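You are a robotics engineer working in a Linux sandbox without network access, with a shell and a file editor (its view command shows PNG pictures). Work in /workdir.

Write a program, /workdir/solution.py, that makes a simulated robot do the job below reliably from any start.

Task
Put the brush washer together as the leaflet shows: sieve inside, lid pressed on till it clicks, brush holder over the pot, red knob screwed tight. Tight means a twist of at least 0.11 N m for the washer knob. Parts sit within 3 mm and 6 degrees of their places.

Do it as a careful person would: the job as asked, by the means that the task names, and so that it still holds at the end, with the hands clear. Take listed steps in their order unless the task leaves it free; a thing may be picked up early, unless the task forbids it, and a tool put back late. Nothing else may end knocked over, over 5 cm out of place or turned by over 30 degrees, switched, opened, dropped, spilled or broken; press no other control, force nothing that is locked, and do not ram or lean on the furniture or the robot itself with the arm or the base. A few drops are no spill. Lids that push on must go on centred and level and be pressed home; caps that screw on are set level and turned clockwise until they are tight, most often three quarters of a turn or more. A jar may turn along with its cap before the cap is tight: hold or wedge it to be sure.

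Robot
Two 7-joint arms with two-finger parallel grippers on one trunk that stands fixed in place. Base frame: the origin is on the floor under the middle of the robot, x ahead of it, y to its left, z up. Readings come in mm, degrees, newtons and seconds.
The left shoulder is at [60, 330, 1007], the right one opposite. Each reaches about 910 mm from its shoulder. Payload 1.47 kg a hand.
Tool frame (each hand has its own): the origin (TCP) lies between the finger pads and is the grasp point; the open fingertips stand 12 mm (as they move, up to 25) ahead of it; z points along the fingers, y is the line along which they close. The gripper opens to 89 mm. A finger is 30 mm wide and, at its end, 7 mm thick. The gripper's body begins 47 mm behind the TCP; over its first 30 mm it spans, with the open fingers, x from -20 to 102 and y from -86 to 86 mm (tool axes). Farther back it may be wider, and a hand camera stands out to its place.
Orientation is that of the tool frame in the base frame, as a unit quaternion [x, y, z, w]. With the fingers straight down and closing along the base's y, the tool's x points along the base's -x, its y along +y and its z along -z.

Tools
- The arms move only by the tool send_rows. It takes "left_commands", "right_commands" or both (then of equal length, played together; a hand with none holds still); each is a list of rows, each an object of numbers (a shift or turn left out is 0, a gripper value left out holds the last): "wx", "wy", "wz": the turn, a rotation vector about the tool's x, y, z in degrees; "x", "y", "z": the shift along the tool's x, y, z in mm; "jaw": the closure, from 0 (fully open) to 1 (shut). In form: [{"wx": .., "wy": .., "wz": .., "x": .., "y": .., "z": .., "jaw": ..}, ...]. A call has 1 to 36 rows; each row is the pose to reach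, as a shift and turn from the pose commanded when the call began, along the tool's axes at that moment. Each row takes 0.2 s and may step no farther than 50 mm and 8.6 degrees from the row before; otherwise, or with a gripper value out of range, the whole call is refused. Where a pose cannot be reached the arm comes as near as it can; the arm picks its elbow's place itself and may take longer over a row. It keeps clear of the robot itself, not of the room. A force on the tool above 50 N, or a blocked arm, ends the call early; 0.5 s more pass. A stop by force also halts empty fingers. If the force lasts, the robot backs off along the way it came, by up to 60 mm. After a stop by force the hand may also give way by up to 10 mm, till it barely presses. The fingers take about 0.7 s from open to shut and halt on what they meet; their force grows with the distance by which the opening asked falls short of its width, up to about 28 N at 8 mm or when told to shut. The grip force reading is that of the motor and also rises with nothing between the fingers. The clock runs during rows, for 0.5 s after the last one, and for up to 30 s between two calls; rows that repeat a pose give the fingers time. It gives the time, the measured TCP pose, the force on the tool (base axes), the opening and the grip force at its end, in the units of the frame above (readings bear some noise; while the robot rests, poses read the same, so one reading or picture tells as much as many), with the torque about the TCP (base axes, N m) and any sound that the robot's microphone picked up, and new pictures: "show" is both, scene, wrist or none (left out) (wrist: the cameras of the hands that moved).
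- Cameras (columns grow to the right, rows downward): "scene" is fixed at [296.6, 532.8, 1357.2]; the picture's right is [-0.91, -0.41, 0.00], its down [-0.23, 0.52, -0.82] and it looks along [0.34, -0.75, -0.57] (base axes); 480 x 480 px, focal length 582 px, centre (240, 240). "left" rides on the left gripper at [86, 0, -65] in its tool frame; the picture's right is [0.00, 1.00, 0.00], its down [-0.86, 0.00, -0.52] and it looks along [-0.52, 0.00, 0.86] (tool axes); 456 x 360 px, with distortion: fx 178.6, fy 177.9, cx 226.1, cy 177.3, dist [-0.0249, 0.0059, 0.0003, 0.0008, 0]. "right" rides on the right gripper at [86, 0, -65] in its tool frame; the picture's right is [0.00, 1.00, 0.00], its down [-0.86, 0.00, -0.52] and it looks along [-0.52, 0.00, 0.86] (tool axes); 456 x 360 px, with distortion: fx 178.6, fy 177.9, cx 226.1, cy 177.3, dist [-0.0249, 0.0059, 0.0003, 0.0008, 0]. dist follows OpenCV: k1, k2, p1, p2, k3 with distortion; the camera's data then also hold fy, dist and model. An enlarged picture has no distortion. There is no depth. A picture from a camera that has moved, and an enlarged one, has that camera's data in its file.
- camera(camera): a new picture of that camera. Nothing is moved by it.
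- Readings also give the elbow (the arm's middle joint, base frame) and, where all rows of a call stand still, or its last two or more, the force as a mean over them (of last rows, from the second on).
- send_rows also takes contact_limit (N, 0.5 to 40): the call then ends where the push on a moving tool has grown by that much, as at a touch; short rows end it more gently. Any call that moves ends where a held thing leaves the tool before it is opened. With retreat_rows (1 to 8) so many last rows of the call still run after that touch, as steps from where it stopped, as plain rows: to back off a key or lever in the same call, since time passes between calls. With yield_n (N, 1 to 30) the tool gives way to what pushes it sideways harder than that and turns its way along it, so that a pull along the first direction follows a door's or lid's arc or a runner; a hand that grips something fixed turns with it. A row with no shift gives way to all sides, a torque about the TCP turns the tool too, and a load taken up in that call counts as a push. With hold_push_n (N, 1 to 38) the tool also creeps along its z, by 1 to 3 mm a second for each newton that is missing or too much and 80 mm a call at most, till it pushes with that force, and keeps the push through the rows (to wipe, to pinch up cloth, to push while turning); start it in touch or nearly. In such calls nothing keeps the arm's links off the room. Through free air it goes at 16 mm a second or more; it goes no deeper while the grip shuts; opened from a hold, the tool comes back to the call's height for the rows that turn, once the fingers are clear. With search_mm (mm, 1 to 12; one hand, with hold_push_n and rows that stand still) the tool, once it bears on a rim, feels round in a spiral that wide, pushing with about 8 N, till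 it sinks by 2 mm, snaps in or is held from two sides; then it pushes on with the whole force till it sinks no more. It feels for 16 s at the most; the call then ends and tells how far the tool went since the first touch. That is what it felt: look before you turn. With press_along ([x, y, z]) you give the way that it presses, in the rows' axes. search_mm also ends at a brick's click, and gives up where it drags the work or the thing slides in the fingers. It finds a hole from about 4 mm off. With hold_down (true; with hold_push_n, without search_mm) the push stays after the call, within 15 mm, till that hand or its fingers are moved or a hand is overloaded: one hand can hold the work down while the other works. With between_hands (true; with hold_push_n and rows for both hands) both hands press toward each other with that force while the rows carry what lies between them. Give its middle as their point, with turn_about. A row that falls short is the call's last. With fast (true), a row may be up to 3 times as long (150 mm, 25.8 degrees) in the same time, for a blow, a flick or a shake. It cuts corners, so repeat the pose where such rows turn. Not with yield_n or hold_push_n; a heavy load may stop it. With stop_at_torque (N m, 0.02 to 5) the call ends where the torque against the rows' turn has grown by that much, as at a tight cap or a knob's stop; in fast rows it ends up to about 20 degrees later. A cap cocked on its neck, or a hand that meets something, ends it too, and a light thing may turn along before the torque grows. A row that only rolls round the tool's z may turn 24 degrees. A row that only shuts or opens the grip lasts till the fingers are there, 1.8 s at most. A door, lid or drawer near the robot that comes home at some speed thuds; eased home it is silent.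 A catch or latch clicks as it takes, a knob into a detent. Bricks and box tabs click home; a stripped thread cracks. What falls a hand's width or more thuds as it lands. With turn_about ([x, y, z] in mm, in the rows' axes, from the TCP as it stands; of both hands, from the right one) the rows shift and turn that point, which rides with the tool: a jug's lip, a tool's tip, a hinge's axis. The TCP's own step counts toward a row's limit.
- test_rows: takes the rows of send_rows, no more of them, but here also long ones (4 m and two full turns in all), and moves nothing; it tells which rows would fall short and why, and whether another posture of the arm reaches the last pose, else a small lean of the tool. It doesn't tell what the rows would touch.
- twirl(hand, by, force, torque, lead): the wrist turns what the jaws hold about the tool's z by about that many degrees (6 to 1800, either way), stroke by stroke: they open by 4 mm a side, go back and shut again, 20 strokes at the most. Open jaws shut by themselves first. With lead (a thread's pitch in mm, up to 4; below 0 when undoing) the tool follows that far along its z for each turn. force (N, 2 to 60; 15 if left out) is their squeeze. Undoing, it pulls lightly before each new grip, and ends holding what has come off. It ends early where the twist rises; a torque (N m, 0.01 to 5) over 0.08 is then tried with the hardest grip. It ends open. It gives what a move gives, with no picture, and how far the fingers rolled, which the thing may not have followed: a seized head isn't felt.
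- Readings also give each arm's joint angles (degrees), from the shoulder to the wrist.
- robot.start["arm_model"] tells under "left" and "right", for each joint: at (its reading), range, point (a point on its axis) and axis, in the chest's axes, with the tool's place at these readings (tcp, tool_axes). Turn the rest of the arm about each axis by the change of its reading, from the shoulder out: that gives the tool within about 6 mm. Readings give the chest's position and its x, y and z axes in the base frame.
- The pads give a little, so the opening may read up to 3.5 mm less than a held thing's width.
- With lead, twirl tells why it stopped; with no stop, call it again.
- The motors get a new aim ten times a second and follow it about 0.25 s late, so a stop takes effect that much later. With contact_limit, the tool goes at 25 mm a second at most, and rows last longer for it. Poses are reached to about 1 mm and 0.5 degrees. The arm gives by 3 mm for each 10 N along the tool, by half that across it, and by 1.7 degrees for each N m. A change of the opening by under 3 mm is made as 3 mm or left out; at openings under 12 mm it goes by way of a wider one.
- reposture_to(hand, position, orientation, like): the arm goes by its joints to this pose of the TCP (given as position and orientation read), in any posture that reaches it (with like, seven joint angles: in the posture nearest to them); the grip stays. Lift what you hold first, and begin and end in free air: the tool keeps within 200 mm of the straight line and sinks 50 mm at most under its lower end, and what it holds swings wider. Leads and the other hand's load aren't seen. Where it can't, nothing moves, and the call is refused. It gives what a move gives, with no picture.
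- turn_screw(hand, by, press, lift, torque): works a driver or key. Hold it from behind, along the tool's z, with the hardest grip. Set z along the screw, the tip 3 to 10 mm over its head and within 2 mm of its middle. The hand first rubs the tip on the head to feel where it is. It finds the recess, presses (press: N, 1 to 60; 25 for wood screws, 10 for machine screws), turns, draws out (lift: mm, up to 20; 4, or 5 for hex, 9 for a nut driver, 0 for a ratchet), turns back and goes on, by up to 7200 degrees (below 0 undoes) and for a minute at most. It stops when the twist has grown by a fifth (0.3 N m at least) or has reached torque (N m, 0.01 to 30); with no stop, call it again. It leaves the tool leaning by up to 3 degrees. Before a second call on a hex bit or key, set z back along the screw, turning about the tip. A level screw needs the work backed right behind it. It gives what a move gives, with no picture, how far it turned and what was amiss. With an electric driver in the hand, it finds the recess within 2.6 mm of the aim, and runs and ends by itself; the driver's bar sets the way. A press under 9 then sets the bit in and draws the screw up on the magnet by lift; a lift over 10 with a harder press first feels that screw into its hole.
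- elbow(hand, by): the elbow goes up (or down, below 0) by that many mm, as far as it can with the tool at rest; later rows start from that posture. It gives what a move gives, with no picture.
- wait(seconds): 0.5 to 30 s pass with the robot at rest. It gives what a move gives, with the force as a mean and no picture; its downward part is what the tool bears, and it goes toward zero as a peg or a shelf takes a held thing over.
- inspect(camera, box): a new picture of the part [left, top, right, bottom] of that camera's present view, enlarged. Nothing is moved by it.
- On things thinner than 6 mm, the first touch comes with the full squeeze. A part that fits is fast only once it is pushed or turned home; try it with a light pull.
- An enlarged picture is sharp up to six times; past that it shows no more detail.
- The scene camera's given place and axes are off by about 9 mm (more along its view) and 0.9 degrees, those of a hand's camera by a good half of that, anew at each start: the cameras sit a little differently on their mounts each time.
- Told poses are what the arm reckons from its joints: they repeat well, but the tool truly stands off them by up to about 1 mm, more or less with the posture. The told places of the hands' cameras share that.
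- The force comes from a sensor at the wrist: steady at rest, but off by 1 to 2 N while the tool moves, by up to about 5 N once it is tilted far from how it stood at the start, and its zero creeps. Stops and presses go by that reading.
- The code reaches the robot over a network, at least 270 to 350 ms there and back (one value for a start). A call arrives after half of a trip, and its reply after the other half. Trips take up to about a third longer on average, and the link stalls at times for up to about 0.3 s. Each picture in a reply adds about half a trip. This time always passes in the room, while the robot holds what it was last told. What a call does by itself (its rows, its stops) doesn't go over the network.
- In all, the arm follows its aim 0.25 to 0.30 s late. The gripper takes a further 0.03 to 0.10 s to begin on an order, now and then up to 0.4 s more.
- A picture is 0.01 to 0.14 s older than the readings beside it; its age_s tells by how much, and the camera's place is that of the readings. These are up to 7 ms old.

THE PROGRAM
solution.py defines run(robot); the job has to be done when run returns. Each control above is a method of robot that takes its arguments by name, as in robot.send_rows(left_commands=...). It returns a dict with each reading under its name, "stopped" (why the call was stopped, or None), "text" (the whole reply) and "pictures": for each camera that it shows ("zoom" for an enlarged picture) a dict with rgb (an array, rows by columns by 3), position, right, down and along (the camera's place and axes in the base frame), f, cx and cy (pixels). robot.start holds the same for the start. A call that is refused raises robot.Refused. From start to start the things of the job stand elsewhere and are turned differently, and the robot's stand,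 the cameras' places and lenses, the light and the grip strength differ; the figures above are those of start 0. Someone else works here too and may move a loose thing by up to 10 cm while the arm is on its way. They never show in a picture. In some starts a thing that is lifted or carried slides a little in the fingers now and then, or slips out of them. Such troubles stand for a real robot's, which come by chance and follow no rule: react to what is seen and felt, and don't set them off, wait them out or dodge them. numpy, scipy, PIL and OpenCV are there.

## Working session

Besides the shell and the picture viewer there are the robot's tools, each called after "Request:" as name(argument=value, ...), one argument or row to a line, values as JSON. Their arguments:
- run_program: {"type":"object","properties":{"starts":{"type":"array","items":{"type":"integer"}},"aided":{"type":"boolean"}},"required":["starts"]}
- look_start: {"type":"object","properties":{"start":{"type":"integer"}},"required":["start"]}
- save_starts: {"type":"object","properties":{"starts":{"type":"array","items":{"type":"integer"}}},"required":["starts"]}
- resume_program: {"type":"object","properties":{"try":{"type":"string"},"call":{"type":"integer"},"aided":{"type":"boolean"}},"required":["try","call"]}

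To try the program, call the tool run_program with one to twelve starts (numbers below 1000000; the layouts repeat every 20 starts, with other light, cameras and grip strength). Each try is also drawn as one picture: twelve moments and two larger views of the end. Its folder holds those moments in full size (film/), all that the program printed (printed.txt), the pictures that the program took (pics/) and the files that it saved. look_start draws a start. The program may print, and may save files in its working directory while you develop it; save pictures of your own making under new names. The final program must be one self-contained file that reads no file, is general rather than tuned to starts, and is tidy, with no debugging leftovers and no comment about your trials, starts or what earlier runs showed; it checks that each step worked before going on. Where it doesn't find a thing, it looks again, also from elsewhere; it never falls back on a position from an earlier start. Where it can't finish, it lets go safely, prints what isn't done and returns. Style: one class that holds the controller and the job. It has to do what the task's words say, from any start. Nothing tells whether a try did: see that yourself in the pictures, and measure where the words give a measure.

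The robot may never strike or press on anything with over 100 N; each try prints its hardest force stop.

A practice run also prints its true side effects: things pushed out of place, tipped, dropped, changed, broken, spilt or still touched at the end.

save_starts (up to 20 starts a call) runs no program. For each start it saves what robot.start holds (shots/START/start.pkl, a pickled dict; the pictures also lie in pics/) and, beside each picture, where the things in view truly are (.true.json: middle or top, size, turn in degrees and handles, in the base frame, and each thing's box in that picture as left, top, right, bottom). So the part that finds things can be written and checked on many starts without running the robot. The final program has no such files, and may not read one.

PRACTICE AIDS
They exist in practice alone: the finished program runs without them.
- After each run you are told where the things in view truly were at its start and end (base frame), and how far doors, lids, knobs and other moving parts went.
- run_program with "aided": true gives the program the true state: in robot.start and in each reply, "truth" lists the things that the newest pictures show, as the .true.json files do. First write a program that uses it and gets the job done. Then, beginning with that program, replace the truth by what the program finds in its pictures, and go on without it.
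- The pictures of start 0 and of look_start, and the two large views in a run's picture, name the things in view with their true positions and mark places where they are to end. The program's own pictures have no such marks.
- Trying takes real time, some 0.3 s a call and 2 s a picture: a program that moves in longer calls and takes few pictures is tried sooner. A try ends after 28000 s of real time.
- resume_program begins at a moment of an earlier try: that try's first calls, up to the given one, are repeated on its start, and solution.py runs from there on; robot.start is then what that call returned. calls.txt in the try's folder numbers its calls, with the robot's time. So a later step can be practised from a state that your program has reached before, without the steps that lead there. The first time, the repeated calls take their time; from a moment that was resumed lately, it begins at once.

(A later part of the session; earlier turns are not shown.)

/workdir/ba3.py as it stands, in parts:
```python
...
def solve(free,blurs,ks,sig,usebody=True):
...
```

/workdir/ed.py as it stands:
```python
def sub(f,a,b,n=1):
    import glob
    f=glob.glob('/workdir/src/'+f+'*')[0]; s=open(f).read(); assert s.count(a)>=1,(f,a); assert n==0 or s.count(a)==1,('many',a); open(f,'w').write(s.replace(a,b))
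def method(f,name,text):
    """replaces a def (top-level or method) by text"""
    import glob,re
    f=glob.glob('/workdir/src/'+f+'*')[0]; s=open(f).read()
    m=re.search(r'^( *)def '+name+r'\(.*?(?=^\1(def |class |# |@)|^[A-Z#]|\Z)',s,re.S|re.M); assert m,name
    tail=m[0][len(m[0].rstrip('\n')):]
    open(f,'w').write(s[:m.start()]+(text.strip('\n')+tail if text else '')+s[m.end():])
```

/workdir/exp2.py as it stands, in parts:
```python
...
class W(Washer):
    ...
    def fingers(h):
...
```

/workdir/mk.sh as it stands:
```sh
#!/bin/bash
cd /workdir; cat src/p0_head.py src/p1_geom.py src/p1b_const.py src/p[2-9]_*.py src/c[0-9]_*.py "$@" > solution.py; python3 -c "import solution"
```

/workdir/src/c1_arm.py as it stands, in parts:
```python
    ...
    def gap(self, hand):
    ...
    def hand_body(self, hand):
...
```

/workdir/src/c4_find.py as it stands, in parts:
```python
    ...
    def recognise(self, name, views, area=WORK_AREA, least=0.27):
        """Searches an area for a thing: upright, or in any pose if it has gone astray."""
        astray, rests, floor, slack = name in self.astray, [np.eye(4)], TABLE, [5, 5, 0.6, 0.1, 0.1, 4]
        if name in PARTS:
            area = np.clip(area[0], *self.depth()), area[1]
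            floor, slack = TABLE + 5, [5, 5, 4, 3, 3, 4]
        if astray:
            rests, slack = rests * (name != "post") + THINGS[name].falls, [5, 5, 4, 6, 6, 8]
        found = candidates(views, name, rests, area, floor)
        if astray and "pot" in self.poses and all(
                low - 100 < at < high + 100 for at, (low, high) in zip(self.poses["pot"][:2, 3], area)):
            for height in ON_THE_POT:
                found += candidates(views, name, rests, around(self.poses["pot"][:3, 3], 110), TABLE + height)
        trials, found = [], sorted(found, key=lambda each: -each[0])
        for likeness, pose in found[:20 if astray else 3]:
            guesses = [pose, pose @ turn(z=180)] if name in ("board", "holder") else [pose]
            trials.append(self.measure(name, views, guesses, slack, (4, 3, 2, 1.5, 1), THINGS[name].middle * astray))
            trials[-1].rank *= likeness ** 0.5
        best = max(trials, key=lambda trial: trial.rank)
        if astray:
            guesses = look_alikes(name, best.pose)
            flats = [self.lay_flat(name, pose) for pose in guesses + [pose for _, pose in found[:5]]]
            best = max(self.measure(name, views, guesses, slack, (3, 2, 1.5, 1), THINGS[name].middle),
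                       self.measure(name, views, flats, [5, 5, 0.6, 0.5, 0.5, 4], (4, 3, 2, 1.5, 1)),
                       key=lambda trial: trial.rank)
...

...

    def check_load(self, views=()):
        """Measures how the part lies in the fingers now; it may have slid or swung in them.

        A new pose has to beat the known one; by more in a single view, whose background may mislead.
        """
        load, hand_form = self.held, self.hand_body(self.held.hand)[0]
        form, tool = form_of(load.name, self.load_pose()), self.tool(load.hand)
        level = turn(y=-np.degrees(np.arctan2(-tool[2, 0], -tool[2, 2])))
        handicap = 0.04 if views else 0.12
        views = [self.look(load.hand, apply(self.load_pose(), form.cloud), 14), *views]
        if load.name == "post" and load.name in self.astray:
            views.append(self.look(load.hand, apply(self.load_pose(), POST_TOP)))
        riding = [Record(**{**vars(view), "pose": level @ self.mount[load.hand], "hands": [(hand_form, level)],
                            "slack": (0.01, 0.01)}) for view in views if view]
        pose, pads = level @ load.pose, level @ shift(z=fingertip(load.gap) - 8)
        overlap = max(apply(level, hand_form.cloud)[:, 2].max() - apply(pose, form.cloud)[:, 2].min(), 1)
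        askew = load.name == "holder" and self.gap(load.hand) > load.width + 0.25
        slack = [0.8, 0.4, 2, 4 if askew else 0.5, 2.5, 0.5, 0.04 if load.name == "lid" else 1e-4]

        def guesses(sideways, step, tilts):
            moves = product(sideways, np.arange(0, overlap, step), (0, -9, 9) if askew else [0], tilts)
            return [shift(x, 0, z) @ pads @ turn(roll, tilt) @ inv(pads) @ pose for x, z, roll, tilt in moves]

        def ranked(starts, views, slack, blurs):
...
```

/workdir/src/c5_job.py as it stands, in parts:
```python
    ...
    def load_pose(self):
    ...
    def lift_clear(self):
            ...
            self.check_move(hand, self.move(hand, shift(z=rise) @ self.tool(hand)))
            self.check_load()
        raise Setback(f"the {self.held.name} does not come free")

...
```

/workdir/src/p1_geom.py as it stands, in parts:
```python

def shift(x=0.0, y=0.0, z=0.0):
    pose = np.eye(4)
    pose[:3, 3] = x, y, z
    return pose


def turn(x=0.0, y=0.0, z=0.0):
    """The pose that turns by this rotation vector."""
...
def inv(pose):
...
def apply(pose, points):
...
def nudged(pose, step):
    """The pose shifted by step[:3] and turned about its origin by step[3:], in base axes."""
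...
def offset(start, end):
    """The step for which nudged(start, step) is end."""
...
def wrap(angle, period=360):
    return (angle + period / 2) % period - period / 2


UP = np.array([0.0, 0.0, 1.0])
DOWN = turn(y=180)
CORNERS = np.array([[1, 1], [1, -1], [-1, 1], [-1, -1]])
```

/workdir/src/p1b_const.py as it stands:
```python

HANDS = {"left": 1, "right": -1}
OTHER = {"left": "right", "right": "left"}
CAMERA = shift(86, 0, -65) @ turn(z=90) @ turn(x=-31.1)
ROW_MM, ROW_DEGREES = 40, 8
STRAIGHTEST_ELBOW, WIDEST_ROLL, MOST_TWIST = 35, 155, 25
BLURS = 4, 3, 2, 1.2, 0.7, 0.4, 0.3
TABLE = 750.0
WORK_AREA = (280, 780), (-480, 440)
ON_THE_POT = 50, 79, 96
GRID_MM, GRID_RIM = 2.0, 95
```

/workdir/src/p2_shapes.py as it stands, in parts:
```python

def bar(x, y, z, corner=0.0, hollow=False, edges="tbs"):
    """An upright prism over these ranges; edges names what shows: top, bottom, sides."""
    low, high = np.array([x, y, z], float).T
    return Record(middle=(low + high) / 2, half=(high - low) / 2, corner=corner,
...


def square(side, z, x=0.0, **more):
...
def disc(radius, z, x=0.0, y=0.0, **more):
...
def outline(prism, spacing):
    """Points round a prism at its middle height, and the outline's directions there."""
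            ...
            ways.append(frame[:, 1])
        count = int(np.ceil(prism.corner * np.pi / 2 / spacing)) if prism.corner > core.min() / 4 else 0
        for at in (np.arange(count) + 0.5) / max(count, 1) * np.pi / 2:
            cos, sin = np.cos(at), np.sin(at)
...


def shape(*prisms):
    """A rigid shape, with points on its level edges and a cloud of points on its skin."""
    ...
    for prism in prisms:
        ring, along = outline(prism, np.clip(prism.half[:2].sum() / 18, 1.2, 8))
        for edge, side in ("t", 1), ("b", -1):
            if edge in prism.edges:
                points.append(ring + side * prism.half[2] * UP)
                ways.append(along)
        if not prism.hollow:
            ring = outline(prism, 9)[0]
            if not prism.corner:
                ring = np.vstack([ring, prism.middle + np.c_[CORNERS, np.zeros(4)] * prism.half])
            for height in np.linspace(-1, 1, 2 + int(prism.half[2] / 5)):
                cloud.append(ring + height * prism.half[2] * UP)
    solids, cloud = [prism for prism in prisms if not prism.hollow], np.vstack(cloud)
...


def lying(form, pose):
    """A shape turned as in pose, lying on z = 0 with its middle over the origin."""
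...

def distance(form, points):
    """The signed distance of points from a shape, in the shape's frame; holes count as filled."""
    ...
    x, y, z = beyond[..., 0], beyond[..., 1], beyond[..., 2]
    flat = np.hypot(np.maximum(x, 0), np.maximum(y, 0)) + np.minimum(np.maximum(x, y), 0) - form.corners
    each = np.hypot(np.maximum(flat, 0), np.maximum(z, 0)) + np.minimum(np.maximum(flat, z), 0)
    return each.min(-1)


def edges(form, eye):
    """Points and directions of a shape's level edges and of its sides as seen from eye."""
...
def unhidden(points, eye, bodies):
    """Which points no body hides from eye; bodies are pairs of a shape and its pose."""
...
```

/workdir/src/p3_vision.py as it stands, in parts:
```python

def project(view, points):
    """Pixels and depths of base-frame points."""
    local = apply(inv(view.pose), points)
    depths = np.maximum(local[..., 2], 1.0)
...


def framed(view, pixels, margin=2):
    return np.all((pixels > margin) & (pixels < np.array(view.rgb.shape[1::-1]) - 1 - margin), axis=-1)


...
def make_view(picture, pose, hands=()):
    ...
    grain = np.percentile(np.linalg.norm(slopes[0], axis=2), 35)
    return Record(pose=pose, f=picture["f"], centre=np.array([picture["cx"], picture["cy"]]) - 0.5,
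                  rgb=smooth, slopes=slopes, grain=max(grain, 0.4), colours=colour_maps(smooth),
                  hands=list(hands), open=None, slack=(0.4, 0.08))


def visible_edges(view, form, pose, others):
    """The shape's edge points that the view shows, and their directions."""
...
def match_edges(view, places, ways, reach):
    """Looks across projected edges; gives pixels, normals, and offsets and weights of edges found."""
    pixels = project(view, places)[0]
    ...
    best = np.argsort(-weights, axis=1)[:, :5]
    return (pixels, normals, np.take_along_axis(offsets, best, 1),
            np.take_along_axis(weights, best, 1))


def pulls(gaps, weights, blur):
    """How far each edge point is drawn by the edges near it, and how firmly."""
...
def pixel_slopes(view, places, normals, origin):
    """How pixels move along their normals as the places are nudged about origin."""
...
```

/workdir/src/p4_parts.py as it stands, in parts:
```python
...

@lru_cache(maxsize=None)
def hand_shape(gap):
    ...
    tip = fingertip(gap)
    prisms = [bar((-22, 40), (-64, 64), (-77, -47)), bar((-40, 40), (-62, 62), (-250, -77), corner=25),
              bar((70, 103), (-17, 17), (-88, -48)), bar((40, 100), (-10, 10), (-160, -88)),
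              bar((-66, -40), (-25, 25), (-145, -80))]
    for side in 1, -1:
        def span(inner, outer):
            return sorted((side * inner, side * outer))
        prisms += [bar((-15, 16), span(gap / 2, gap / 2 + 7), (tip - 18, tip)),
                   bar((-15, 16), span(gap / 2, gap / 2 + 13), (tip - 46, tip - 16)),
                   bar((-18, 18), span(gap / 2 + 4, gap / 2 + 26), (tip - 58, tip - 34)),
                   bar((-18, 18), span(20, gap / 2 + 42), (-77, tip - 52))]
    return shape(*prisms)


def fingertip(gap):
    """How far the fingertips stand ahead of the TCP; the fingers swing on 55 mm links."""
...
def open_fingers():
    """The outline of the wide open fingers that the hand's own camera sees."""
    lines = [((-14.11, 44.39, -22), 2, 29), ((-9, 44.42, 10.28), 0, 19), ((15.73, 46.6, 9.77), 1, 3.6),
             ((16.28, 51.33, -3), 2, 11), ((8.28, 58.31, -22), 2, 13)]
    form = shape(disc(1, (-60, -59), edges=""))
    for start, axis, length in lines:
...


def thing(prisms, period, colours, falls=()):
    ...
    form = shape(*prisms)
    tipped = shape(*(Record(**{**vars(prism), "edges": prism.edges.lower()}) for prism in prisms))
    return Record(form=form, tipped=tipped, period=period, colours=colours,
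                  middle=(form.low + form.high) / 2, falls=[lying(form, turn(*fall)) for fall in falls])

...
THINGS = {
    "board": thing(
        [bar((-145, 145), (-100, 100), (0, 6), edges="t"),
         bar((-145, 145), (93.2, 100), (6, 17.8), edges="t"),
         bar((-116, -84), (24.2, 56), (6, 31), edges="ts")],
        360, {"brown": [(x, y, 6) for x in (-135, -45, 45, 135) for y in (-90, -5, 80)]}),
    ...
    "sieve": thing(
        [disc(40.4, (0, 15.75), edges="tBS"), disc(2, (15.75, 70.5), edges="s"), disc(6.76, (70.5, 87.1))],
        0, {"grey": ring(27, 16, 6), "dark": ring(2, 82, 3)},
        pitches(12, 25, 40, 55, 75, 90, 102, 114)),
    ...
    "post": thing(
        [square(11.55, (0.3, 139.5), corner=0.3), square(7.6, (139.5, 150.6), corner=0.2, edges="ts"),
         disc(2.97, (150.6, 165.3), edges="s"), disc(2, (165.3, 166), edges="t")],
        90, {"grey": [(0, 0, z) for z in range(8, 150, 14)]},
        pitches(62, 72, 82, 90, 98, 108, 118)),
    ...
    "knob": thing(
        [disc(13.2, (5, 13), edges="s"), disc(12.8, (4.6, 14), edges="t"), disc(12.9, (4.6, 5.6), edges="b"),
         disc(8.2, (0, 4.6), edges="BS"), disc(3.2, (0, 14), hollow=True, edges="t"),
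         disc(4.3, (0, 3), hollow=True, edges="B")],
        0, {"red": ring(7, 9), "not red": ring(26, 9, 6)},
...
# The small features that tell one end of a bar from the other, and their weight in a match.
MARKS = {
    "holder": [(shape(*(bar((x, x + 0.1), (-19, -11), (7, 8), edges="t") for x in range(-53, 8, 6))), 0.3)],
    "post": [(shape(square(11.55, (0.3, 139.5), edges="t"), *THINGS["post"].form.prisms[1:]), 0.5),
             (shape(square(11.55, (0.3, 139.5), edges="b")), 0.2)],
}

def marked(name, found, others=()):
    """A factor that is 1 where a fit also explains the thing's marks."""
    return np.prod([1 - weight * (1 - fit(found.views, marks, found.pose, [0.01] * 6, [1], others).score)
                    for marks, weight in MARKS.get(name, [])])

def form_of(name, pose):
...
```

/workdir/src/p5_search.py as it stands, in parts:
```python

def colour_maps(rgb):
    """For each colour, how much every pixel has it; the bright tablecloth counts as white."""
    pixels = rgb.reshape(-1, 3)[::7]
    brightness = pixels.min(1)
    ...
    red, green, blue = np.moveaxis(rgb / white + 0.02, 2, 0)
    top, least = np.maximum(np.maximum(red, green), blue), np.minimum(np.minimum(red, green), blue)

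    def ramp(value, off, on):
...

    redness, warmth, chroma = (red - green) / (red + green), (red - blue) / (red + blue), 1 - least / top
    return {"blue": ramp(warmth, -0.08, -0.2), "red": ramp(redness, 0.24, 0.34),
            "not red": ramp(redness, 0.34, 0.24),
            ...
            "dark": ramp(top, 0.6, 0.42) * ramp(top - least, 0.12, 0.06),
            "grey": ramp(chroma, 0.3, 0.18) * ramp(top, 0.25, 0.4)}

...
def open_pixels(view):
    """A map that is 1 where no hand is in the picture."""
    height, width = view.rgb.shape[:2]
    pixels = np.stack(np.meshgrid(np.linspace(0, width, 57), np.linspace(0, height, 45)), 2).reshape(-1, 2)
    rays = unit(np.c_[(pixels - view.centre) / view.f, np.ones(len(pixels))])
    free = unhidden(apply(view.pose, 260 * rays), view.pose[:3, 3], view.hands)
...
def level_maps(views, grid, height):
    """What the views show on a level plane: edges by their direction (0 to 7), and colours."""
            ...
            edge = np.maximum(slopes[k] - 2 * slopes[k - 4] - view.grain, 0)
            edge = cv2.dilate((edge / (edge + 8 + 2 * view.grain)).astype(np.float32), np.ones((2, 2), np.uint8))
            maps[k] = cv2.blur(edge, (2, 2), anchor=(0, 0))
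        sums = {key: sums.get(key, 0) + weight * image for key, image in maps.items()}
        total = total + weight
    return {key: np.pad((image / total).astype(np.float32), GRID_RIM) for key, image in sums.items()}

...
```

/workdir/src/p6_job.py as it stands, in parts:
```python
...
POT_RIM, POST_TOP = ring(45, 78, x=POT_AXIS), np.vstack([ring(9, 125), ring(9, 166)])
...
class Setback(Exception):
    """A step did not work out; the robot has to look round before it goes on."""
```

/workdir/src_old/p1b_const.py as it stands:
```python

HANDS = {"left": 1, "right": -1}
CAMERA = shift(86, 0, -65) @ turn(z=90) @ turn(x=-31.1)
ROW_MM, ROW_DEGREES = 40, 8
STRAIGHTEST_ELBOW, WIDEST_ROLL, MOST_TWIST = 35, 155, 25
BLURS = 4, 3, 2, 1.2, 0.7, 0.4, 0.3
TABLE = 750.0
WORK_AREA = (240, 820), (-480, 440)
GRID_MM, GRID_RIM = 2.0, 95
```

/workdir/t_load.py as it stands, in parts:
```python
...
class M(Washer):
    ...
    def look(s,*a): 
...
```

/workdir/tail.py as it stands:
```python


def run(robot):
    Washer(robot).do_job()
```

```bash
cd /workdir && cat > /tmp/e.py <<'EOF'
from ed import *
# ---------- geometry, constants, shapes
sub('p1_','''

def shift(x=0.0''','''

# ---- geometry ----

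def shift(x=0.0''')
sub('p1_','''    return (angle + period / 2) % period - period / 2
''','''    return (angle + period / 2) % period - period / 2


def ring(radius, z, count=8, x=0.0):
    angles = np.arange(count) * 2 * np.pi / count
    return np.c_[x + radius * np.cos(angles), radius * np.sin(angles), np.full(count, z)]


def changed(record, **fields):
    """A copy of the record with other values in these fields."""
    return Record(**{**vars(record), **fields})
''')
open('src/p1b_const.py','w').write('''

# ---- the robot and its work place ----

HANDS = {"left": 1, "right": -1}  # on which side of the robot each hand is
OTHER = {"left": "right", "right": "left"}
CAMERA = shift(86, 0, -65) @ turn(z=90) @ turn(x=-31.1)  # as drawn, in the tool's frame
ROW_MM, ROW_DEGREES = 40, 8  # the longest step of a row
STRAIGHTEST_ELBOW, WIDEST_ROLL, MOST_TWIST = 35, 155, 25  # limits kept on joints 4, 7 and 3
STEEPEST = 72  # how far the tool may lean from pointing down
FINGER_ROOM = 24  # how much wider than a part the fingers open
HOVER = 65  # how far over a grip the hand arrives and leaves
SAG = 14  # how far a load may have slid down unseen
TABLE = 750.0
WORK_AREA = (280, 780), (-480, 440)
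BLURS = 4, 3, 2, 1.2, 0.7, 0.4, 0.3  # over how many mm edges attract a shape, coarse to fine
GRID_MM, GRID_RIM = 2.0, 95  # a search grid's cell, and how many cells of margin it has
''')
sub('p2_','''

def bar(x''','''

# ---- shapes ----

def bar(x''')
sub('p2_','''        count = int(np.ceil(prism.corner * np.pi / 2 / spacing)) if prism.corner > core.min() / 4 else 0
''','''        rounded = prism.corner > core.min() / 4
        count = int(np.ceil(prism.corner * np.pi / 2 / spacing)) if rounded else 0
''')
sub('p2_','''        ring, along = outline(prism, np.clip''','''        rim, along = outline(prism, np.clip''')
sub('p2_','points.append(ring + side','points.append(rim + side')
sub('p2_','ring = outline(prism, 9)[0]','rim = outline(prism, 9)[0]')
sub('p2_','ring = np.vstack([ring, prism','rim = np.vstack([rim, prism')
sub('p2_','cloud.append(ring + height','cloud.append(rim + height')
sub('p2_','''    flat = np.hypot(np.maximum(x, 0), np.maximum(y, 0)) + np.minimum(np.maximum(x, y), 0) - form.corners
    each = np.hypot(np.maximum(flat, 0), np.maximum(z, 0)) + np.minimum(np.maximum(flat, z), 0)
    return each.min(-1)
''','''    return past_corner(past_corner(x, y) - form.corners, z).min(-1)
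''')
sub('p2_','''def distance(form, points):''','''def past_corner(a, b):
    """The signed distance from a square corner, given those from its two sides."""
    return np.hypot(np.maximum(a, 0), np.maximum(b, 0)) + np.minimum(np.maximum(a, b), 0)


def distance(form, points):''')
# ---------- vision
sub('p3_','''

def project(view''','''

# ---- fitting shapes to pictures ----

def project(view''')
sub('p3_','''    return np.all((pixels > margin) & (pixels < np.array(view.rgb.shape[1::-1]) - 1 - margin), axis=-1)
''','''    last = np.array(view.rgb.shape[1::-1]) - 1
    return np.all((pixels > margin) & (pixels < last - margin), axis=-1)
''')
sub('p3_','''    return Record(pose=pose, f=picture["f"], centre=np.array([picture["cx"], picture["cy"]]) - 0.5,
                  rgb=smooth, slopes=slopes, grain=max(grain, 0.4), colours=colour_maps(smooth),
                  hands=list(hands), open=None, slack=(0.4, 0.08))''','''    return Record(pose=pose, f=picture["f"], centre=np.array([picture["cx"], picture["cy"]]) - 0.5,
                  rgb=smooth, slopes=slopes, grain=max(grain, 0.4), colours=colour_maps(smooth),
                  hands=list(hands), open=None, slack=(0.4, 0.08))''')
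sub('p3_','"""Looks across projected edges; gives pixels, normals, and offsets and weights of edges found."""','"""Looks across projected edges; gives their pixels and normals, and the edges found there."""')
sub('p3_','''    return (pixels, normals, np.take_along_axis(offsets, best, 1),
            np.take_along_axis(weights, best, 1))''','''    return Record(pixels=pixels, normals=normals, offsets=np.take_along_axis(offsets, best, 1),
                  weights=np.take_along_axis(weights, best, 1))''')
method('p3_','fit','''
def edge_equations(match, places, origin):
    """Normal equations for the steps of view, shape and stretch that put places on their edges."""
    view, normals = match.view, match.normals
    moved = np.sum((project(view, places)[0] - match.pixels) * normals, axis=1)
    gaps, trust = pulls(match.offsets - moved[:, None], match.weights, match.width)
    trust *= min(1, 100 / len(places)) / match.width ** 2
    own = pixel_slopes(view, places, normals, origin)
    slopes = np.c_[-pixel_slopes(view, places, normals, view.pose[:3, 3]), own,
                   own[:, 1] * (places[:, 1] - origin[1])]
    return slopes.T * trust @ slopes, slopes.T @ (trust * gaps)


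def fit(views, form, pose, slack, blurs, others=(), pivot=(0, 0, 0)):
    """Moves a shape till its edges lie on those in the views; the views give a little too.

    slack is how far it may well shift (mm), turn about the pivot in it (degrees) and stretch along
    y (a share). blurs are the distances (mm) over which edges attract, round by round. The score
    is the share of the edges that were found.
    """
    views = [changed(view) for view in views]
    body, stretch = Record(pose=pose @ shift(*pivot)), 0.0
    movers = [*views, body]
    anchors = [mover.pose for mover in movers]
    prior = np.hstack([*(np.repeat(view.slack, 3) for view in views), [*slack, 1e-6][:7]]) ** -2.0

    def placed(points):
        return (points - pivot) @ body.pose[:3, :3].T * (1, 1 + stretch, 1) + body.pose[:3, 3]

    for blur in blurs:
        matches = []
        for number, view in enumerate(views):
            points, ways = visible_edges(view, form, body.pose @ inv(shift(*pivot)), others)
            if len(points) < 8:
                continue
            places, ways = placed(points), ways @ body.pose[:3, :3].T
            width = max(blur * view.f / np.median(project(view, places)[1]), 0.8)
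            matches.append(changed(match_edges(view, places, ways, int(2.5 * width + 3)),
                                   view=view, points=points, width=width,
                                   index=np.r_[6 * number:6 * number + 6, -7:0]))
        for _ in range(3):
            returns = [offset(mover.pose, anchor) for mover, anchor in zip(movers, anchors)]
            normal, wanted = np.diag(prior), prior * np.hstack([*returns, -stretch])
            for match in matches:
                left, right = edge_equations(match, placed(match.points), body.pose[:3, 3])
                normal[np.ix_(match.index, match.index)] += left
                wanted[match.index] += right
            steps = np.linalg.solve(normal, wanted)
            stretch += steps[-1]
            for mover, step in zip(movers, steps[:-1].reshape(-1, 6)):
                mover.pose = nudged(mover.pose, step)
    hits = [(match.weights * (np.abs(match.offsets) < match.width + 0.4)).max(1) > 0.25
            for match in matches]
    return Record(form=form, pose=body.pose @ inv(shift(*pivot)), views=views,
                  seen=sum(map(len, hits)), score=np.concatenate(hits).mean() if hits else 0.0)
''')
# ---------- parts
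method('p4_','ring','')
s=open('src/p4_parts.py').read(); s=s.replace('@lru_cache','# ---- the hand and the things ----\n\n@lru_cache',1); open('src/p4_parts.py','w').write(s)
sub('p4_','''    prisms = [bar((-22, 40), (-64, 64), (-77, -47)), bar((-40, 40), (-62, 62), (-250, -77), corner=25),
              bar((70, 103), (-17, 17), (-88, -48)), bar((40, 100), (-10, 10), (-160, -88)),
              bar((-66, -40), (-25, 25), (-145, -80))]
    for side in 1, -1:
        def span(inner, outer):
            return sorted((side * inner, side * outer))
        prisms += [bar((-15, 16), span(gap / 2, gap / 2 + 7), (tip - 18, tip)),
                   bar((-15, 16), span(gap / 2, gap / 2 + 13), (tip - 46, tip - 16)),
                   bar((-18, 18), span(gap / 2 + 4, gap / 2 + 26), (tip - 58, tip - 34)),
                   bar((-18, 18), span(20, gap / 2 + 42), (-77, tip - 52))]
    return shape(*prisms)''','''    body = [bar((-22, 40), (-64, 64), (-77, -47)),
            bar((-40, 40), (-62, 62), (-250, -77), corner=25),
            bar((70, 103), (-17, 17), (-88, -48)),
            bar((40, 100), (-10, 10), (-160, -88)),
            bar((-66, -40), (-25, 25), (-145, -80))]
    finger = [((-15, 16), (gap / 2, gap / 2 + 7), (tip - 18, tip)),
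              ((-15, 16), (gap / 2, gap / 2 + 13), (tip - 46, tip - 16)),
              ((-18, 18), (gap / 2 + 4, gap / 2 + 26), (tip - 58, tip - 34)),
              ((-18, 18), (20, gap / 2 + 42), (-77, tip - 52))]
    return shape(*body, *(bar(x, np.sort(side * np.array(y)), z)
                          for side in (1, -1) for x, y, z in finger))''')
sub('p4_','''    lines = [((-14.11, 44.39, -22), 2, 29), ((-9, 44.42, 10.28), 0, 19), ((15.73, 46.6, 9.77), 1, 3.6),
             ((16.28, 51.33, -3), 2, 11), ((8.28, 58.31, -22), 2, 13)]''','''    lines = [((-14.11, 44.39, -22), 2, 29), ((-9, 44.42, 10.28), 0, 19),
             ((15.73, 46.6, 9.77), 1, 3.6), ((16.28, 51.33, -3), 2, 11),
             ((8.28, 58.31, -22), 2, 13)]''')
sub('p4_','''    tipped = shape(*(Record(**{**vars(prism), "edges": prism.edges.lower()}) for prism in prisms))
    return Record(form=form, tipped=tipped, period=period, colours=colours,
                  middle=(form.low + form.high) / 2, falls=[lying(form, turn(*fall)) for fall in falls])''','''    tipped = shape(*(changed(prism, edges=prism.edges.lower()) for prism in prisms))
    return Record(form=form, tipped=tipped, period=period, colours=colours,
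                  middle=(form.low + form.high) / 2,
                  falls=[lying(form, turn(*fall)) for fall in falls])''')
sub('p4_','''        [disc(40.4, (0, 15.75), edges="tBS"), disc(2, (15.75, 70.5), edges="s"), disc(6.76, (70.5, 87.1))],''','''        [disc(40.4, (0, 15.75), edges="tBS"), disc(2, (15.75, 70.5), edges="s"),
         disc(6.76, (70.5, 87.1))],''')
sub('p4_','''        [square(11.55, (0.3, 139.5), corner=0.3), square(7.6, (139.5, 150.6), corner=0.2, edges="ts"),
''','''        [square(11.55, (0.3, 139.5), corner=0.3),
         square(7.6, (139.5, 150.6), corner=0.2, edges="ts"),
''')
sub('p4_','''        [disc(13.2, (5, 13), edges="s"), disc(12.8, (4.6, 14), edges="t"), disc(12.9, (4.6, 5.6), edges="b"),
         disc(8.2, (0, 4.6), edges="BS"), disc(3.2, (0, 14), hollow=True, edges="t"),
         disc(4.3, (0, 3), hollow=True, edges="B")],''','''        [disc(13.2, (5, 13), edges="s"), disc(12.8, (4.6, 14), edges="t"),
         disc(12.9, (4.6, 5.6), edges="b"), disc(8.2, (0, 4.6), edges="BS"),
         disc(3.2, (0, 14), hollow=True, edges="t"), disc(4.3, (0, 3), hollow=True, edges="B")],''')
sub('p4_','''MARKS = {
    "holder": [(shape(*(bar((x, x + 0.1), (-19, -11), (7, 8), edges="t") for x in range(-53, 8, 6))), 0.3)],
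    "post": [(shape(square(11.55, (0.3, 139.5), edges="t"), *THINGS["post"].form.prisms[1:]), 0.5),
             (shape(square(11.55, (0.3, 139.5), edges="b")), 0.2)],
}''','''COILS = [bar((x, x + 0.1), (-19, -11), (7, 8), edges="t") for x in range(-53, 8, 6)]
SHAFT, *STUD = THINGS["post"].form.prisms
MARKS = {
    "holder": [(shape(*COILS), 0.3)],
    "post": [(shape(changed(SHAFT, corner=0.0, edges="t"), *STUD), 0.5),
             (shape(changed(SHAFT, corner=0.0, edges="b")), 0.2)],
}''')
sub('p4_','''    return np.prod([1 - weight * (1 - fit(found.views, marks, found.pose, [0.01] * 6, [1], others).score)
                    for marks, weight in MARKS.get(name, [])])''','''    factor = 1.0
    for marks, weight in MARKS.get(name, []):
        factor *= 1 - weight * (1 - fit(found.views, marks, found.pose, [0.01] * 6, [1], others).score)
    return factor'''.replace("        factor *= 1 - weight * (1 - fit(found.views, marks, found.pose, [0.01] * 6, [1], others).score)\n","        score = fit(found.views, marks, found.pose, [0.01] * 6, [1], others).score\n        factor *= 1 - weight * (1 - score)\n"))
# ---------- search
sub('p5_','''

def colour_maps''','''

# ---- searching pictures for things ----

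def colour_maps''')
sub('p5_','''    top, least = np.maximum(np.maximum(red, green), blue), np.minimum(np.minimum(red, green), blue)
''','''    top, least = np.max([red, green, blue], axis=0), np.min([red, green, blue], axis=0)
    redness, warmth = (red - green) / (red + green), (red - blue) / (red + blue)
''')
sub('p5_','''    redness, warmth, chroma = (red - green) / (red + green), (red - blue) / (red + blue), 1 - least / top
''','')
sub('p5_','ramp(chroma, 0.3, 0.18)','ramp(1 - least / top, 0.3, 0.18)')
sub('p5_','''    pixels = np.stack(np.meshgrid(np.linspace(0, width, 57), np.linspace(0, height, 45)), 2).reshape(-1, 2)
''','''    grid = np.meshgrid(np.linspace(0, width, 57), np.linspace(0, height, 45))
    pixels = np.dstack(grid).reshape(-1, 2)
''')
sub('p5_','''            edge = cv2.dilate((edge / (edge + 8 + 2 * view.grain)).astype(np.float32), np.ones((2, 2), np.uint8))
            maps[k] = cv2.blur(edge, (2, 2), anchor=(0, 0))''','''            edge = (edge / (edge + 8 + 2 * view.grain)).astype(np.float32)
            maps[k] = cv2.blur(cv2.dilate(edge, np.ones((2, 2), np.uint8)), (2, 2), anchor=(0, 0))''')
sub('p5_','''    return {key: np.pad((image / total).astype(np.float32), GRID_RIM) for key, image in sums.items()}''','''    return {key: np.pad(image / total, GRID_RIM).astype(np.float32) for key, image in sums.items()}''')
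method('p5_','candidates','''
def top_edges(name, rest):
    """Some evenly spread points on the level edges that a thing shows from above, and their ways."""
    form, eye = form_of(name, rest), apply(inv(rest), 1500 * UP)
    points, ways = edges(form, eye)
    keep = unhidden(points, eye, [(form, np.eye(4))]) & (np.abs(ways @ rest[2, :3]) < 0.6)
    points, ways = points[keep], ways[keep]
    keep = np.unique(np.round(points / 7), axis=0, return_index=True)[1]
    keep = keep[np.linspace(0, len(keep) - 1, min(len(keep), 70)).astype(int)]
    return points[keep], ways[keep]


def candidates(views, name, rests, area, floor):
    """The poses in which a thing that rests on the floor fits the views best, with their scores."""
    for view in views:
        if view.open is None:
            view.open = open_pixels(view)
    grid = np.dstack(np.meshgrid(*(np.arange(*span, GRID_MM) for span in area), indexing="ij"))
    rows, columns = grid.shape[:2]
    colours = THINGS[name].colours
    spots, hues = np.vstack(list(colours.values())), [hue for hue in colours for _ in colours[hue]]
    levels, found = {}, []

    def mean_of(points, keys):
        """For each cell of the grid, the mean of the maps of these keys at these offsets."""
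        total = np.zeros((rows, columns), np.float32)
        for point, key in zip(points, keys):
            level = 6 * round(point[2] / 6)
            if level not in levels:
                levels[level] = level_maps(views, grid, floor + level)
            i, j = np.round(point[:2] / GRID_MM).astype(int) + GRID_RIM
            total += levels[level][key][i:i + rows, j:j + columns]
        return total / len(points)

    for rest in rests:
        points, ways = top_edges(name, rest)
        step = np.degrees(4 / np.linalg.norm(apply(rest, points)[:, :2], axis=1).max())
        round_from_above = THINGS[name].period == 0 and abs(rest[2, 2]) > 0.99
        best, best_yaw = np.zeros((2, rows, columns), np.float32)
        for yaw in [0] if round_from_above else np.arange(0, 360, step):
            pose = turn(z=yaw) @ rest
            turned = ways @ pose[:3, :3].T
            bins = np.round(np.arctan2(turned[:, 1], turned[:, 0]) * 8 / np.pi).astype(int) % 8
            score = mean_of(apply(pose, points), bins) * mean_of(apply(pose, spots), hues)
            best_yaw[score > best] = yaw
            best = np.maximum(best, score)
        for _ in range(3):
            i, j = np.unravel_index(best.argmax(), best.shape)
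            found.append((best[i, j], shift(*grid[i, j], floor) @ turn(z=best_yaw[i, j]) @ rest))
            best[max(i - 8, 0):i + 9, max(j - 8, 0):j + 9] = 0
    return found


def track(name, form, views, pose, pads, askew, handicap):
    """Fits a gripped part that lay at pose, and may have slid along z or swung about the pads.

    The search widens only as far as it has to, and a new pose must win by the handicap. askew
    tells that the part may also have rolled between the fingers.
    """
    overlap = max(pads.lowest - apply(pose, form.cloud)[:, 2].min(), 1)
    slack = [0.8, 0.4, 2, 4 if askew else 0.5, 2.5, 0.5, 0.04 if name == "lid" else 1e-4]

    def guesses(sideways, step, tilts):
        moves = product(sideways, np.arange(0, overlap, step), (0, -9, 9) if askew else [0], tilts)
        return [shift(x, 0, z) @ pads.pose @ turn(roll, tilt) @ inv(pads.pose) @ pose
                for x, z, roll, tilt in moves]

    def ranked(starts, views, slack, blurs):
        """Fits from all of these starts, the best first."""
        trials = [fit(views, form, start, slack, blurs, pivot=apply(inv(start), pads.pose[:3, 3]))
                  for start in starts]
        for trial in trials:
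            change = np.linalg.norm(apply(trial.pose - pose, form.cloud), axis=1).max()
            trial.score *= trial.seen / (trial.seen + 10)
            trial.rank = trial.score * (marked(name, trial) if name == "post" else 1)
            trial.rank -= handicap * min(change / 6, 1) + 0.001 * change
        return sorted(trials, key=lambda trial: -trial.rank)

    def better(best, starts):
        return max(best, ranked(starts, views, slack, BLURS[2:])[0], key=lambda trial: trial.rank)

    best = ranked([pose], views, slack, BLURS[4:])[0]
    if best.rank < 0.78:
        best = better(best, guesses([0], 4, [0]))
    if best.rank < 0.72:
        best = better(best, guesses([0], 4, (-5, 5, -10, 10)))
    if best.rank < 0.5:
        starts = guesses(range(-14, 15, 7), 6, range(-24, 25, 6))
        rough = ranked(starts, views[:1], [4, *slack[1:]], BLURS[1:4])
        best = better(best, [trial.pose for trial in rough[:8]])
    return best
'''.replace('pads.lowest','pads.reach'))
method('c4_','check_load','''
    def check_load(self, views=()):
        """Measures how the part lies in the fingers now, also in earlier views of this hand.

        A single view is trusted less, as its background may mislead.
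        """
        load, hand = self.held, self.held.hand
        form, handicap = form_of(load.name, self.load_pose()), 0.04 if views else 0.12
        views = [self.look(hand, apply(self.load_pose(), form.cloud), 14), *views]
        if load.name == "post" and load.name in self.astray:
            views.append(self.look(hand, apply(self.load_pose(), POST_TOP)))
        hand_form, tool = self.hand_body(hand)
        level = turn(y=-np.degrees(np.arctan2(-tool[2, 0], -tool[2, 2])))
        riding = [changed(view, pose=level @ self.mount[hand], hands=[(hand_form, level)],
                          slack=(0.01, 0.01)) for view in views if view]
        pads = Record(pose=level @ shift(z=fingertip(load.gap) - 8),
                      reach=apply(level, hand_form.cloud)[:, 2].max())
        askew = load.name == "holder" and self.gap(hand) > load.width + 0.25
        found = track(load.name, form, riding, level @ load.pose, pads, askew, handicap)
        if found.score < 0.35:
            raise Setback(f"the {load.name} is not to be seen in the fingers")
        load.pose, load.gap = inv(level) @ found.pose, self.gap(hand)
''')
EOF
cp -r src keep/src_ctx8_a && python3 /tmp/e.py && ./mk.sh tail.py && awk 'length>100{print FILENAME":"FNR": "$0}' src/*.py | cut -c1-150
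```

```text
Traceback (most recent call last):
  File "/tmp/e.py", line 3, in <module>
    sub('p1_','''
    ~~~^^^^^^^^^^
  File "/workdir/ed.py", line 3, in sub
    f=glob.glob('/workdir/src/'+f+'*')[0]; s=open(f).read(); assert s.count(a)>=1,(f,a); assert n==0 or s.count(a)==1,('many',a); open(f,'w').write(s.replace(a,b))
                                                                    ^^^^^^^^^^^^^
AssertionError: ('/workdir/src/p1_geom.py', '\n\ndef shift(x=0.0')
```

```bash
cd /workdir && head -c 40 src/p1_geom.py | od -c | head -3; for f in src/*.py; do printf "%s %s %s\n" $f "$(head -c 3 $f | od -An -c | tr -d ' ')" "$(tail -c 4 $f | od -An -c| tr -d ' ')"; done
python3 - <<'EOF'
import glob
# normalise: module-level files start with two blank lines, class files with one; none ends with blank lines
for f in sorted(glob.glob('src/*.py')):
    s=open(f).read().strip('\n')+'\n'
    n=f.split('/')[1]
    s={'p0':'','c0':'\n\n'}.get(n[:2],'\n\n' if n[0]=='p' else '\n')+s
    open(f,'w').write(s)
EOF
python3 /tmp/e.py && ./mk.sh tail.py && awk 'length>100{print FILENAME":"FNR": "$0}' src/*.py | cut -c1-150
```

```text
0000000  \n   d   e   f       s   h   i   f   t   (   x   =   0   .   0
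0000020   ,       y   =   0   .   0   ,       z   =   0   .   0   )   :
0000040  \n                   p   o   s
src/c0_init.py cla 0\n\n
src/c1_arm.py  e)\n\n
src/c2_see.py  ue\n\n
src/c3_plan.py  l)\n\n
src/c4_find.py  e)\n\n
src/c5_job.py  h()\n
src/p0_head.py """ on\n\n
src/p1_geom.py \nde ]])\n
src/p1b_const.py \nHA 95\n
src/p2_shapes.py \n\nd ast\n
src/p3_vision.py \n\nd .0)\n
src/p4_parts.py \n\nd le)\n
src/p5_search.py \n\nd und\n
src/p6_job.py \n\nd "\n\n\n
src/c1_arm.py:66:             steps = drift + (jacobians.transpose(0, 2, 1) @ np.linalg.solve(squares, wanted))[..., 0]
src/c1_arm.py:95:             rows = [dict(zip(("x", "y", "z", "wx", "wy", "wz"), np.r_[step[:3, 3], rotvec(step)].tolist()))
src/c1_arm.py:112:         return self.follow(hand, [nudged(start, way * k / count) for k in range(1, count + 1)], **limits)
src/c2_see.py:5:         """An enlarged view of these points and of so many mm round them, or None if out of sight."""
src/c3_plan.py:22:         others = self.bodies(skip) + [self.hand_body(each) for each in HANDS if each not in (hand, *skip)]
src/c3_plan.py:63:                 best = Record(cost=cost, place=places[k], tool=tools[k], wind=joints[k, 6], opening=wide)
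src/c3_plan.py:67:         """The stance for taking a loose part; in a tight spot the fingers open less, or come aslant."""
src/c3_plan.py:130:                 put = take and self.stance(hand, grip, places, [name] + [part.base] * seated, take.wind,
src/c3_plan.py:132:                 cost = grip.cost + take.cost + put.cost + 25 * (favoured == OTHER[hand]) if put else np.inf
src/c3_plan.py:134:                     best = Record(cost=cost, hand=hand, width=grip.width, take=take, put=put, seated=seated)
src/c3_plan.py:140:         """A path on which the load can't fall far: along the table's middle, just over what is there."""
src/c3_plan.py:148:             while via[2, 3] < goal[2, 3] + 120 and self.room(hand, [via], load.gap, load=load)[0] < margin + 2:
src/c3_plan.py:165:             yield self.path(hand, start, up) + self.path(hand, up, over, wind) + self.path(hand, over, goal)
src/c3_plan.py:190:                 self.call("reposture_to", hand=hand, position=goal[:3, 3].tolist(), like=wanted[0].tolist(),
src/c3_plan.py:196:         """Does by the joints what rows won't do: untwists the arm, or bends its wrist the other way."""
src/c4_find.py:7:         trials = [fit(views, form_of(name, guess), guess, slack, blurs, others, pivot) for guess in guesses]
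src/c4_find.py:14:                 trial.rank *= min(tint(trial.views, name, trial.pose, others) / 0.6, 1) * min(trial.seen / 80, 1)
src/c4_find.py:26:         """A fine fit, begun again from poses round the first guess if it leaves edges unexplained."""
src/c4_find.py:27:         trials = [self.measure(name, views, guesses, slack, blurs, pivot) for blurs in (BLURS, BLURS[3:])]
src/c4_find.py:40:         astray, rests, floor, slack = name in self.astray, [np.eye(4)], TABLE, [5, 5, 0.6, 0.1, 0.1, 4]
src/c4_find.py:48:                 low - 100 < at < high + 100 for at, (low, high) in zip(self.poses["pot"][:2, 3], area)):
src/c4_find.py:50:                 found += candidates(views, name, rests, around(self.poses["pot"][:3, 3], 110), TABLE + height)
src/c4_find.py:54:             trials.append(self.measure(name, views, guesses, slack, (4, 3, 2, 1.5, 1), THINGS[name].middle * astray))
src/c4_find.py:59:             flats = [self.lay_flat(name, pose) for pose in guesses + [pose for _, pose in found[:5]]]
src/c4_find.py:60:             best = max(self.measure(name, views, guesses, slack, (3, 2, 1.5, 1), THINGS[name].middle),
src/c4_find.py:61:                        self.measure(name, views, flats, [5, 5, 0.6, 0.5, 0.5, 4], (4, 3, 2, 1.5, 1)),
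src/c4_find.py:66:         """Looks at the table with both hands, from other places each time, and notes where things are."""
src/c4_find.py:68:         for hand in [] if self.held else sorted(HANDS, key=lambda hand: HANDS[hand] * self.tool(hand)[1, 3]):
src/c4_find.py:69:             self.travel(hand, shift(x, HANDS[hand] * y - 20, 1080) @ turn(z=HANDS[hand] * 5) @ DOWN, 89)
src/c4_find.py:73:         views = [self.look(hand, list(product(self.depth(), span, [TABLE])), 0) for hand in HANDS for span in spans]
src/c4_find.py:77:         for name in ["pot"] if self.held else ["board", "pot", "post", "sieve", "lid", "holder", "knob"]:
src/c4_find.py:97:         """Notes a thing's pose: nothing sinks into the table, and what is fitted goes with the pot."""
src/c4_find.py:123:         """Views of the points, and of the load's foot, from two places; the last is near the station."""
src/c4_find.py:129:         rooms = self.room(hand, shift(z=-SAG * bool(self.held)) @ poses, opening, load=self.load(hand))
src/c4_find.py:134:             merits -= 0.15 * np.maximum(np.abs((poses @ self.held.pose)[:, 0, 3] - np.mean(self.depth())) - 40, 0)
src/c4_find.py:146:         """Looks from above for a part round a spot, and notes how it lies; tells whether it is there."""
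src/c4_find.py:147:         spot = np.r_[np.clip(spot[0], self.depth()[0] + 40, self.depth()[1] - 40), spot[1], TABLE + 10]
src/c4_find.py:152:                 views = self.two_views(*self.choose_stance(over, places, [], 0), spot + ring(90, 0, 16), 30, 89)
src/c4_find.py:153:                 found = self.find_in_place(name, views) or self.recognise(name, views, around(spot, 150), 0.44)
src/c4_find.py:160:         """Searches for a part that has gone astray: where it seems to be, then round where it was last."""
src/c4_find.py:163:             spots += [self.last_place[name] + step for step in ((30, 0, 0), (0, 130, 0), (0, -130, 0))]
src/c4_find.py:168:         """The hand with the easier stance and the shorter way, and its tool pose; parks the other one."""
src/c4_find.py:169:         stances = {hand: self.stance(hand, grip, places, skip, self.wind(hand), rise) for hand in HANDS}
src/c4_find.py:173:             stances[hand].cost + 0.05 * np.linalg.norm(offset(self.tool(hand), stances[hand].tool)[:3])))
src/c4_find.py:180:         views = self.two_views(route.hand, backed(route.take.tool, HOVER), apply(pose, THINGS[name].form.cloud),
src/c4_find.py:247:         points = np.vstack([apply(self.poses[each], THINGS[each].form.cloud) for each in ("pot", name)])
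src/c5_job.py:23:         if self.open_to(hand, 0)["stopped"] or not max(route.width - 4.5, 1) < self.gap(hand) < route.width + 2:
src/c5_job.py:27:         self.held = Record(name=name, hand=hand, pose=centring @ inv(self.tool(hand)) @ route.take.place,
src/c5_job.py:103:         views = self.two_views(hand, self.tool_for(self.seat(name) @ spin, part.entry + 25), mouth, 14)
src/c5_job.py:121:             self.check_move(hand, self.creep(hand, self.tool_for(place, height), step, contact_limit=6))
src/c5_job.py:153:         self.note("pot", shift(*(self.load_pose() - place)[:2, 3] * self.clicked) @ self.poses["pot"])
src/c5_job.py:191:         """Takes a part from where and how it lies to its seat, putting it down on the way if need be."""
src/c5_job.py:219:         views = self.two_views(hand, backed(tool, HOVER - 20), apply(self.seat("post"), POST_TOP), 16, opening)
src/c5_job.py:304:         print(f"Not done: {', '.join(undone)}." if undone else "Done: the brush washer is put together.")
src/p5_search.py:72:     """Some evenly spread points on the level edges that a thing shows from above, and their ways."""
src/p6_job.py:11:     for (number, point), flip, tilt in product(enumerate(points), flips, range(-slant, slant + 1, 10)):
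src/p6_job.py:19:         grips += [Record(pose=inv(rest) @ pose, width=width, cost=6 * number + abs(tilt) + 6 * shallower)
src/p6_job.py:45:         seat=shift(SOCKET_AXIS, 0, 8), base="pot", mouth=ring(16, 48, x=SOCKET_AXIS), foot=ring(9, 0),
src/p6_job.py:54:                hold("holder", 12, HOLDER_END, 20, tip=(-90, 0, 0), halfway=[(-45, 0, 0), (-52, 0, 0)]),
src/p6_job.py:55:                hold("holder", 18, HOLDER_END, 60, tip=(0, 180, 0), halfway=pitches(-55, -68, -78))]),
```

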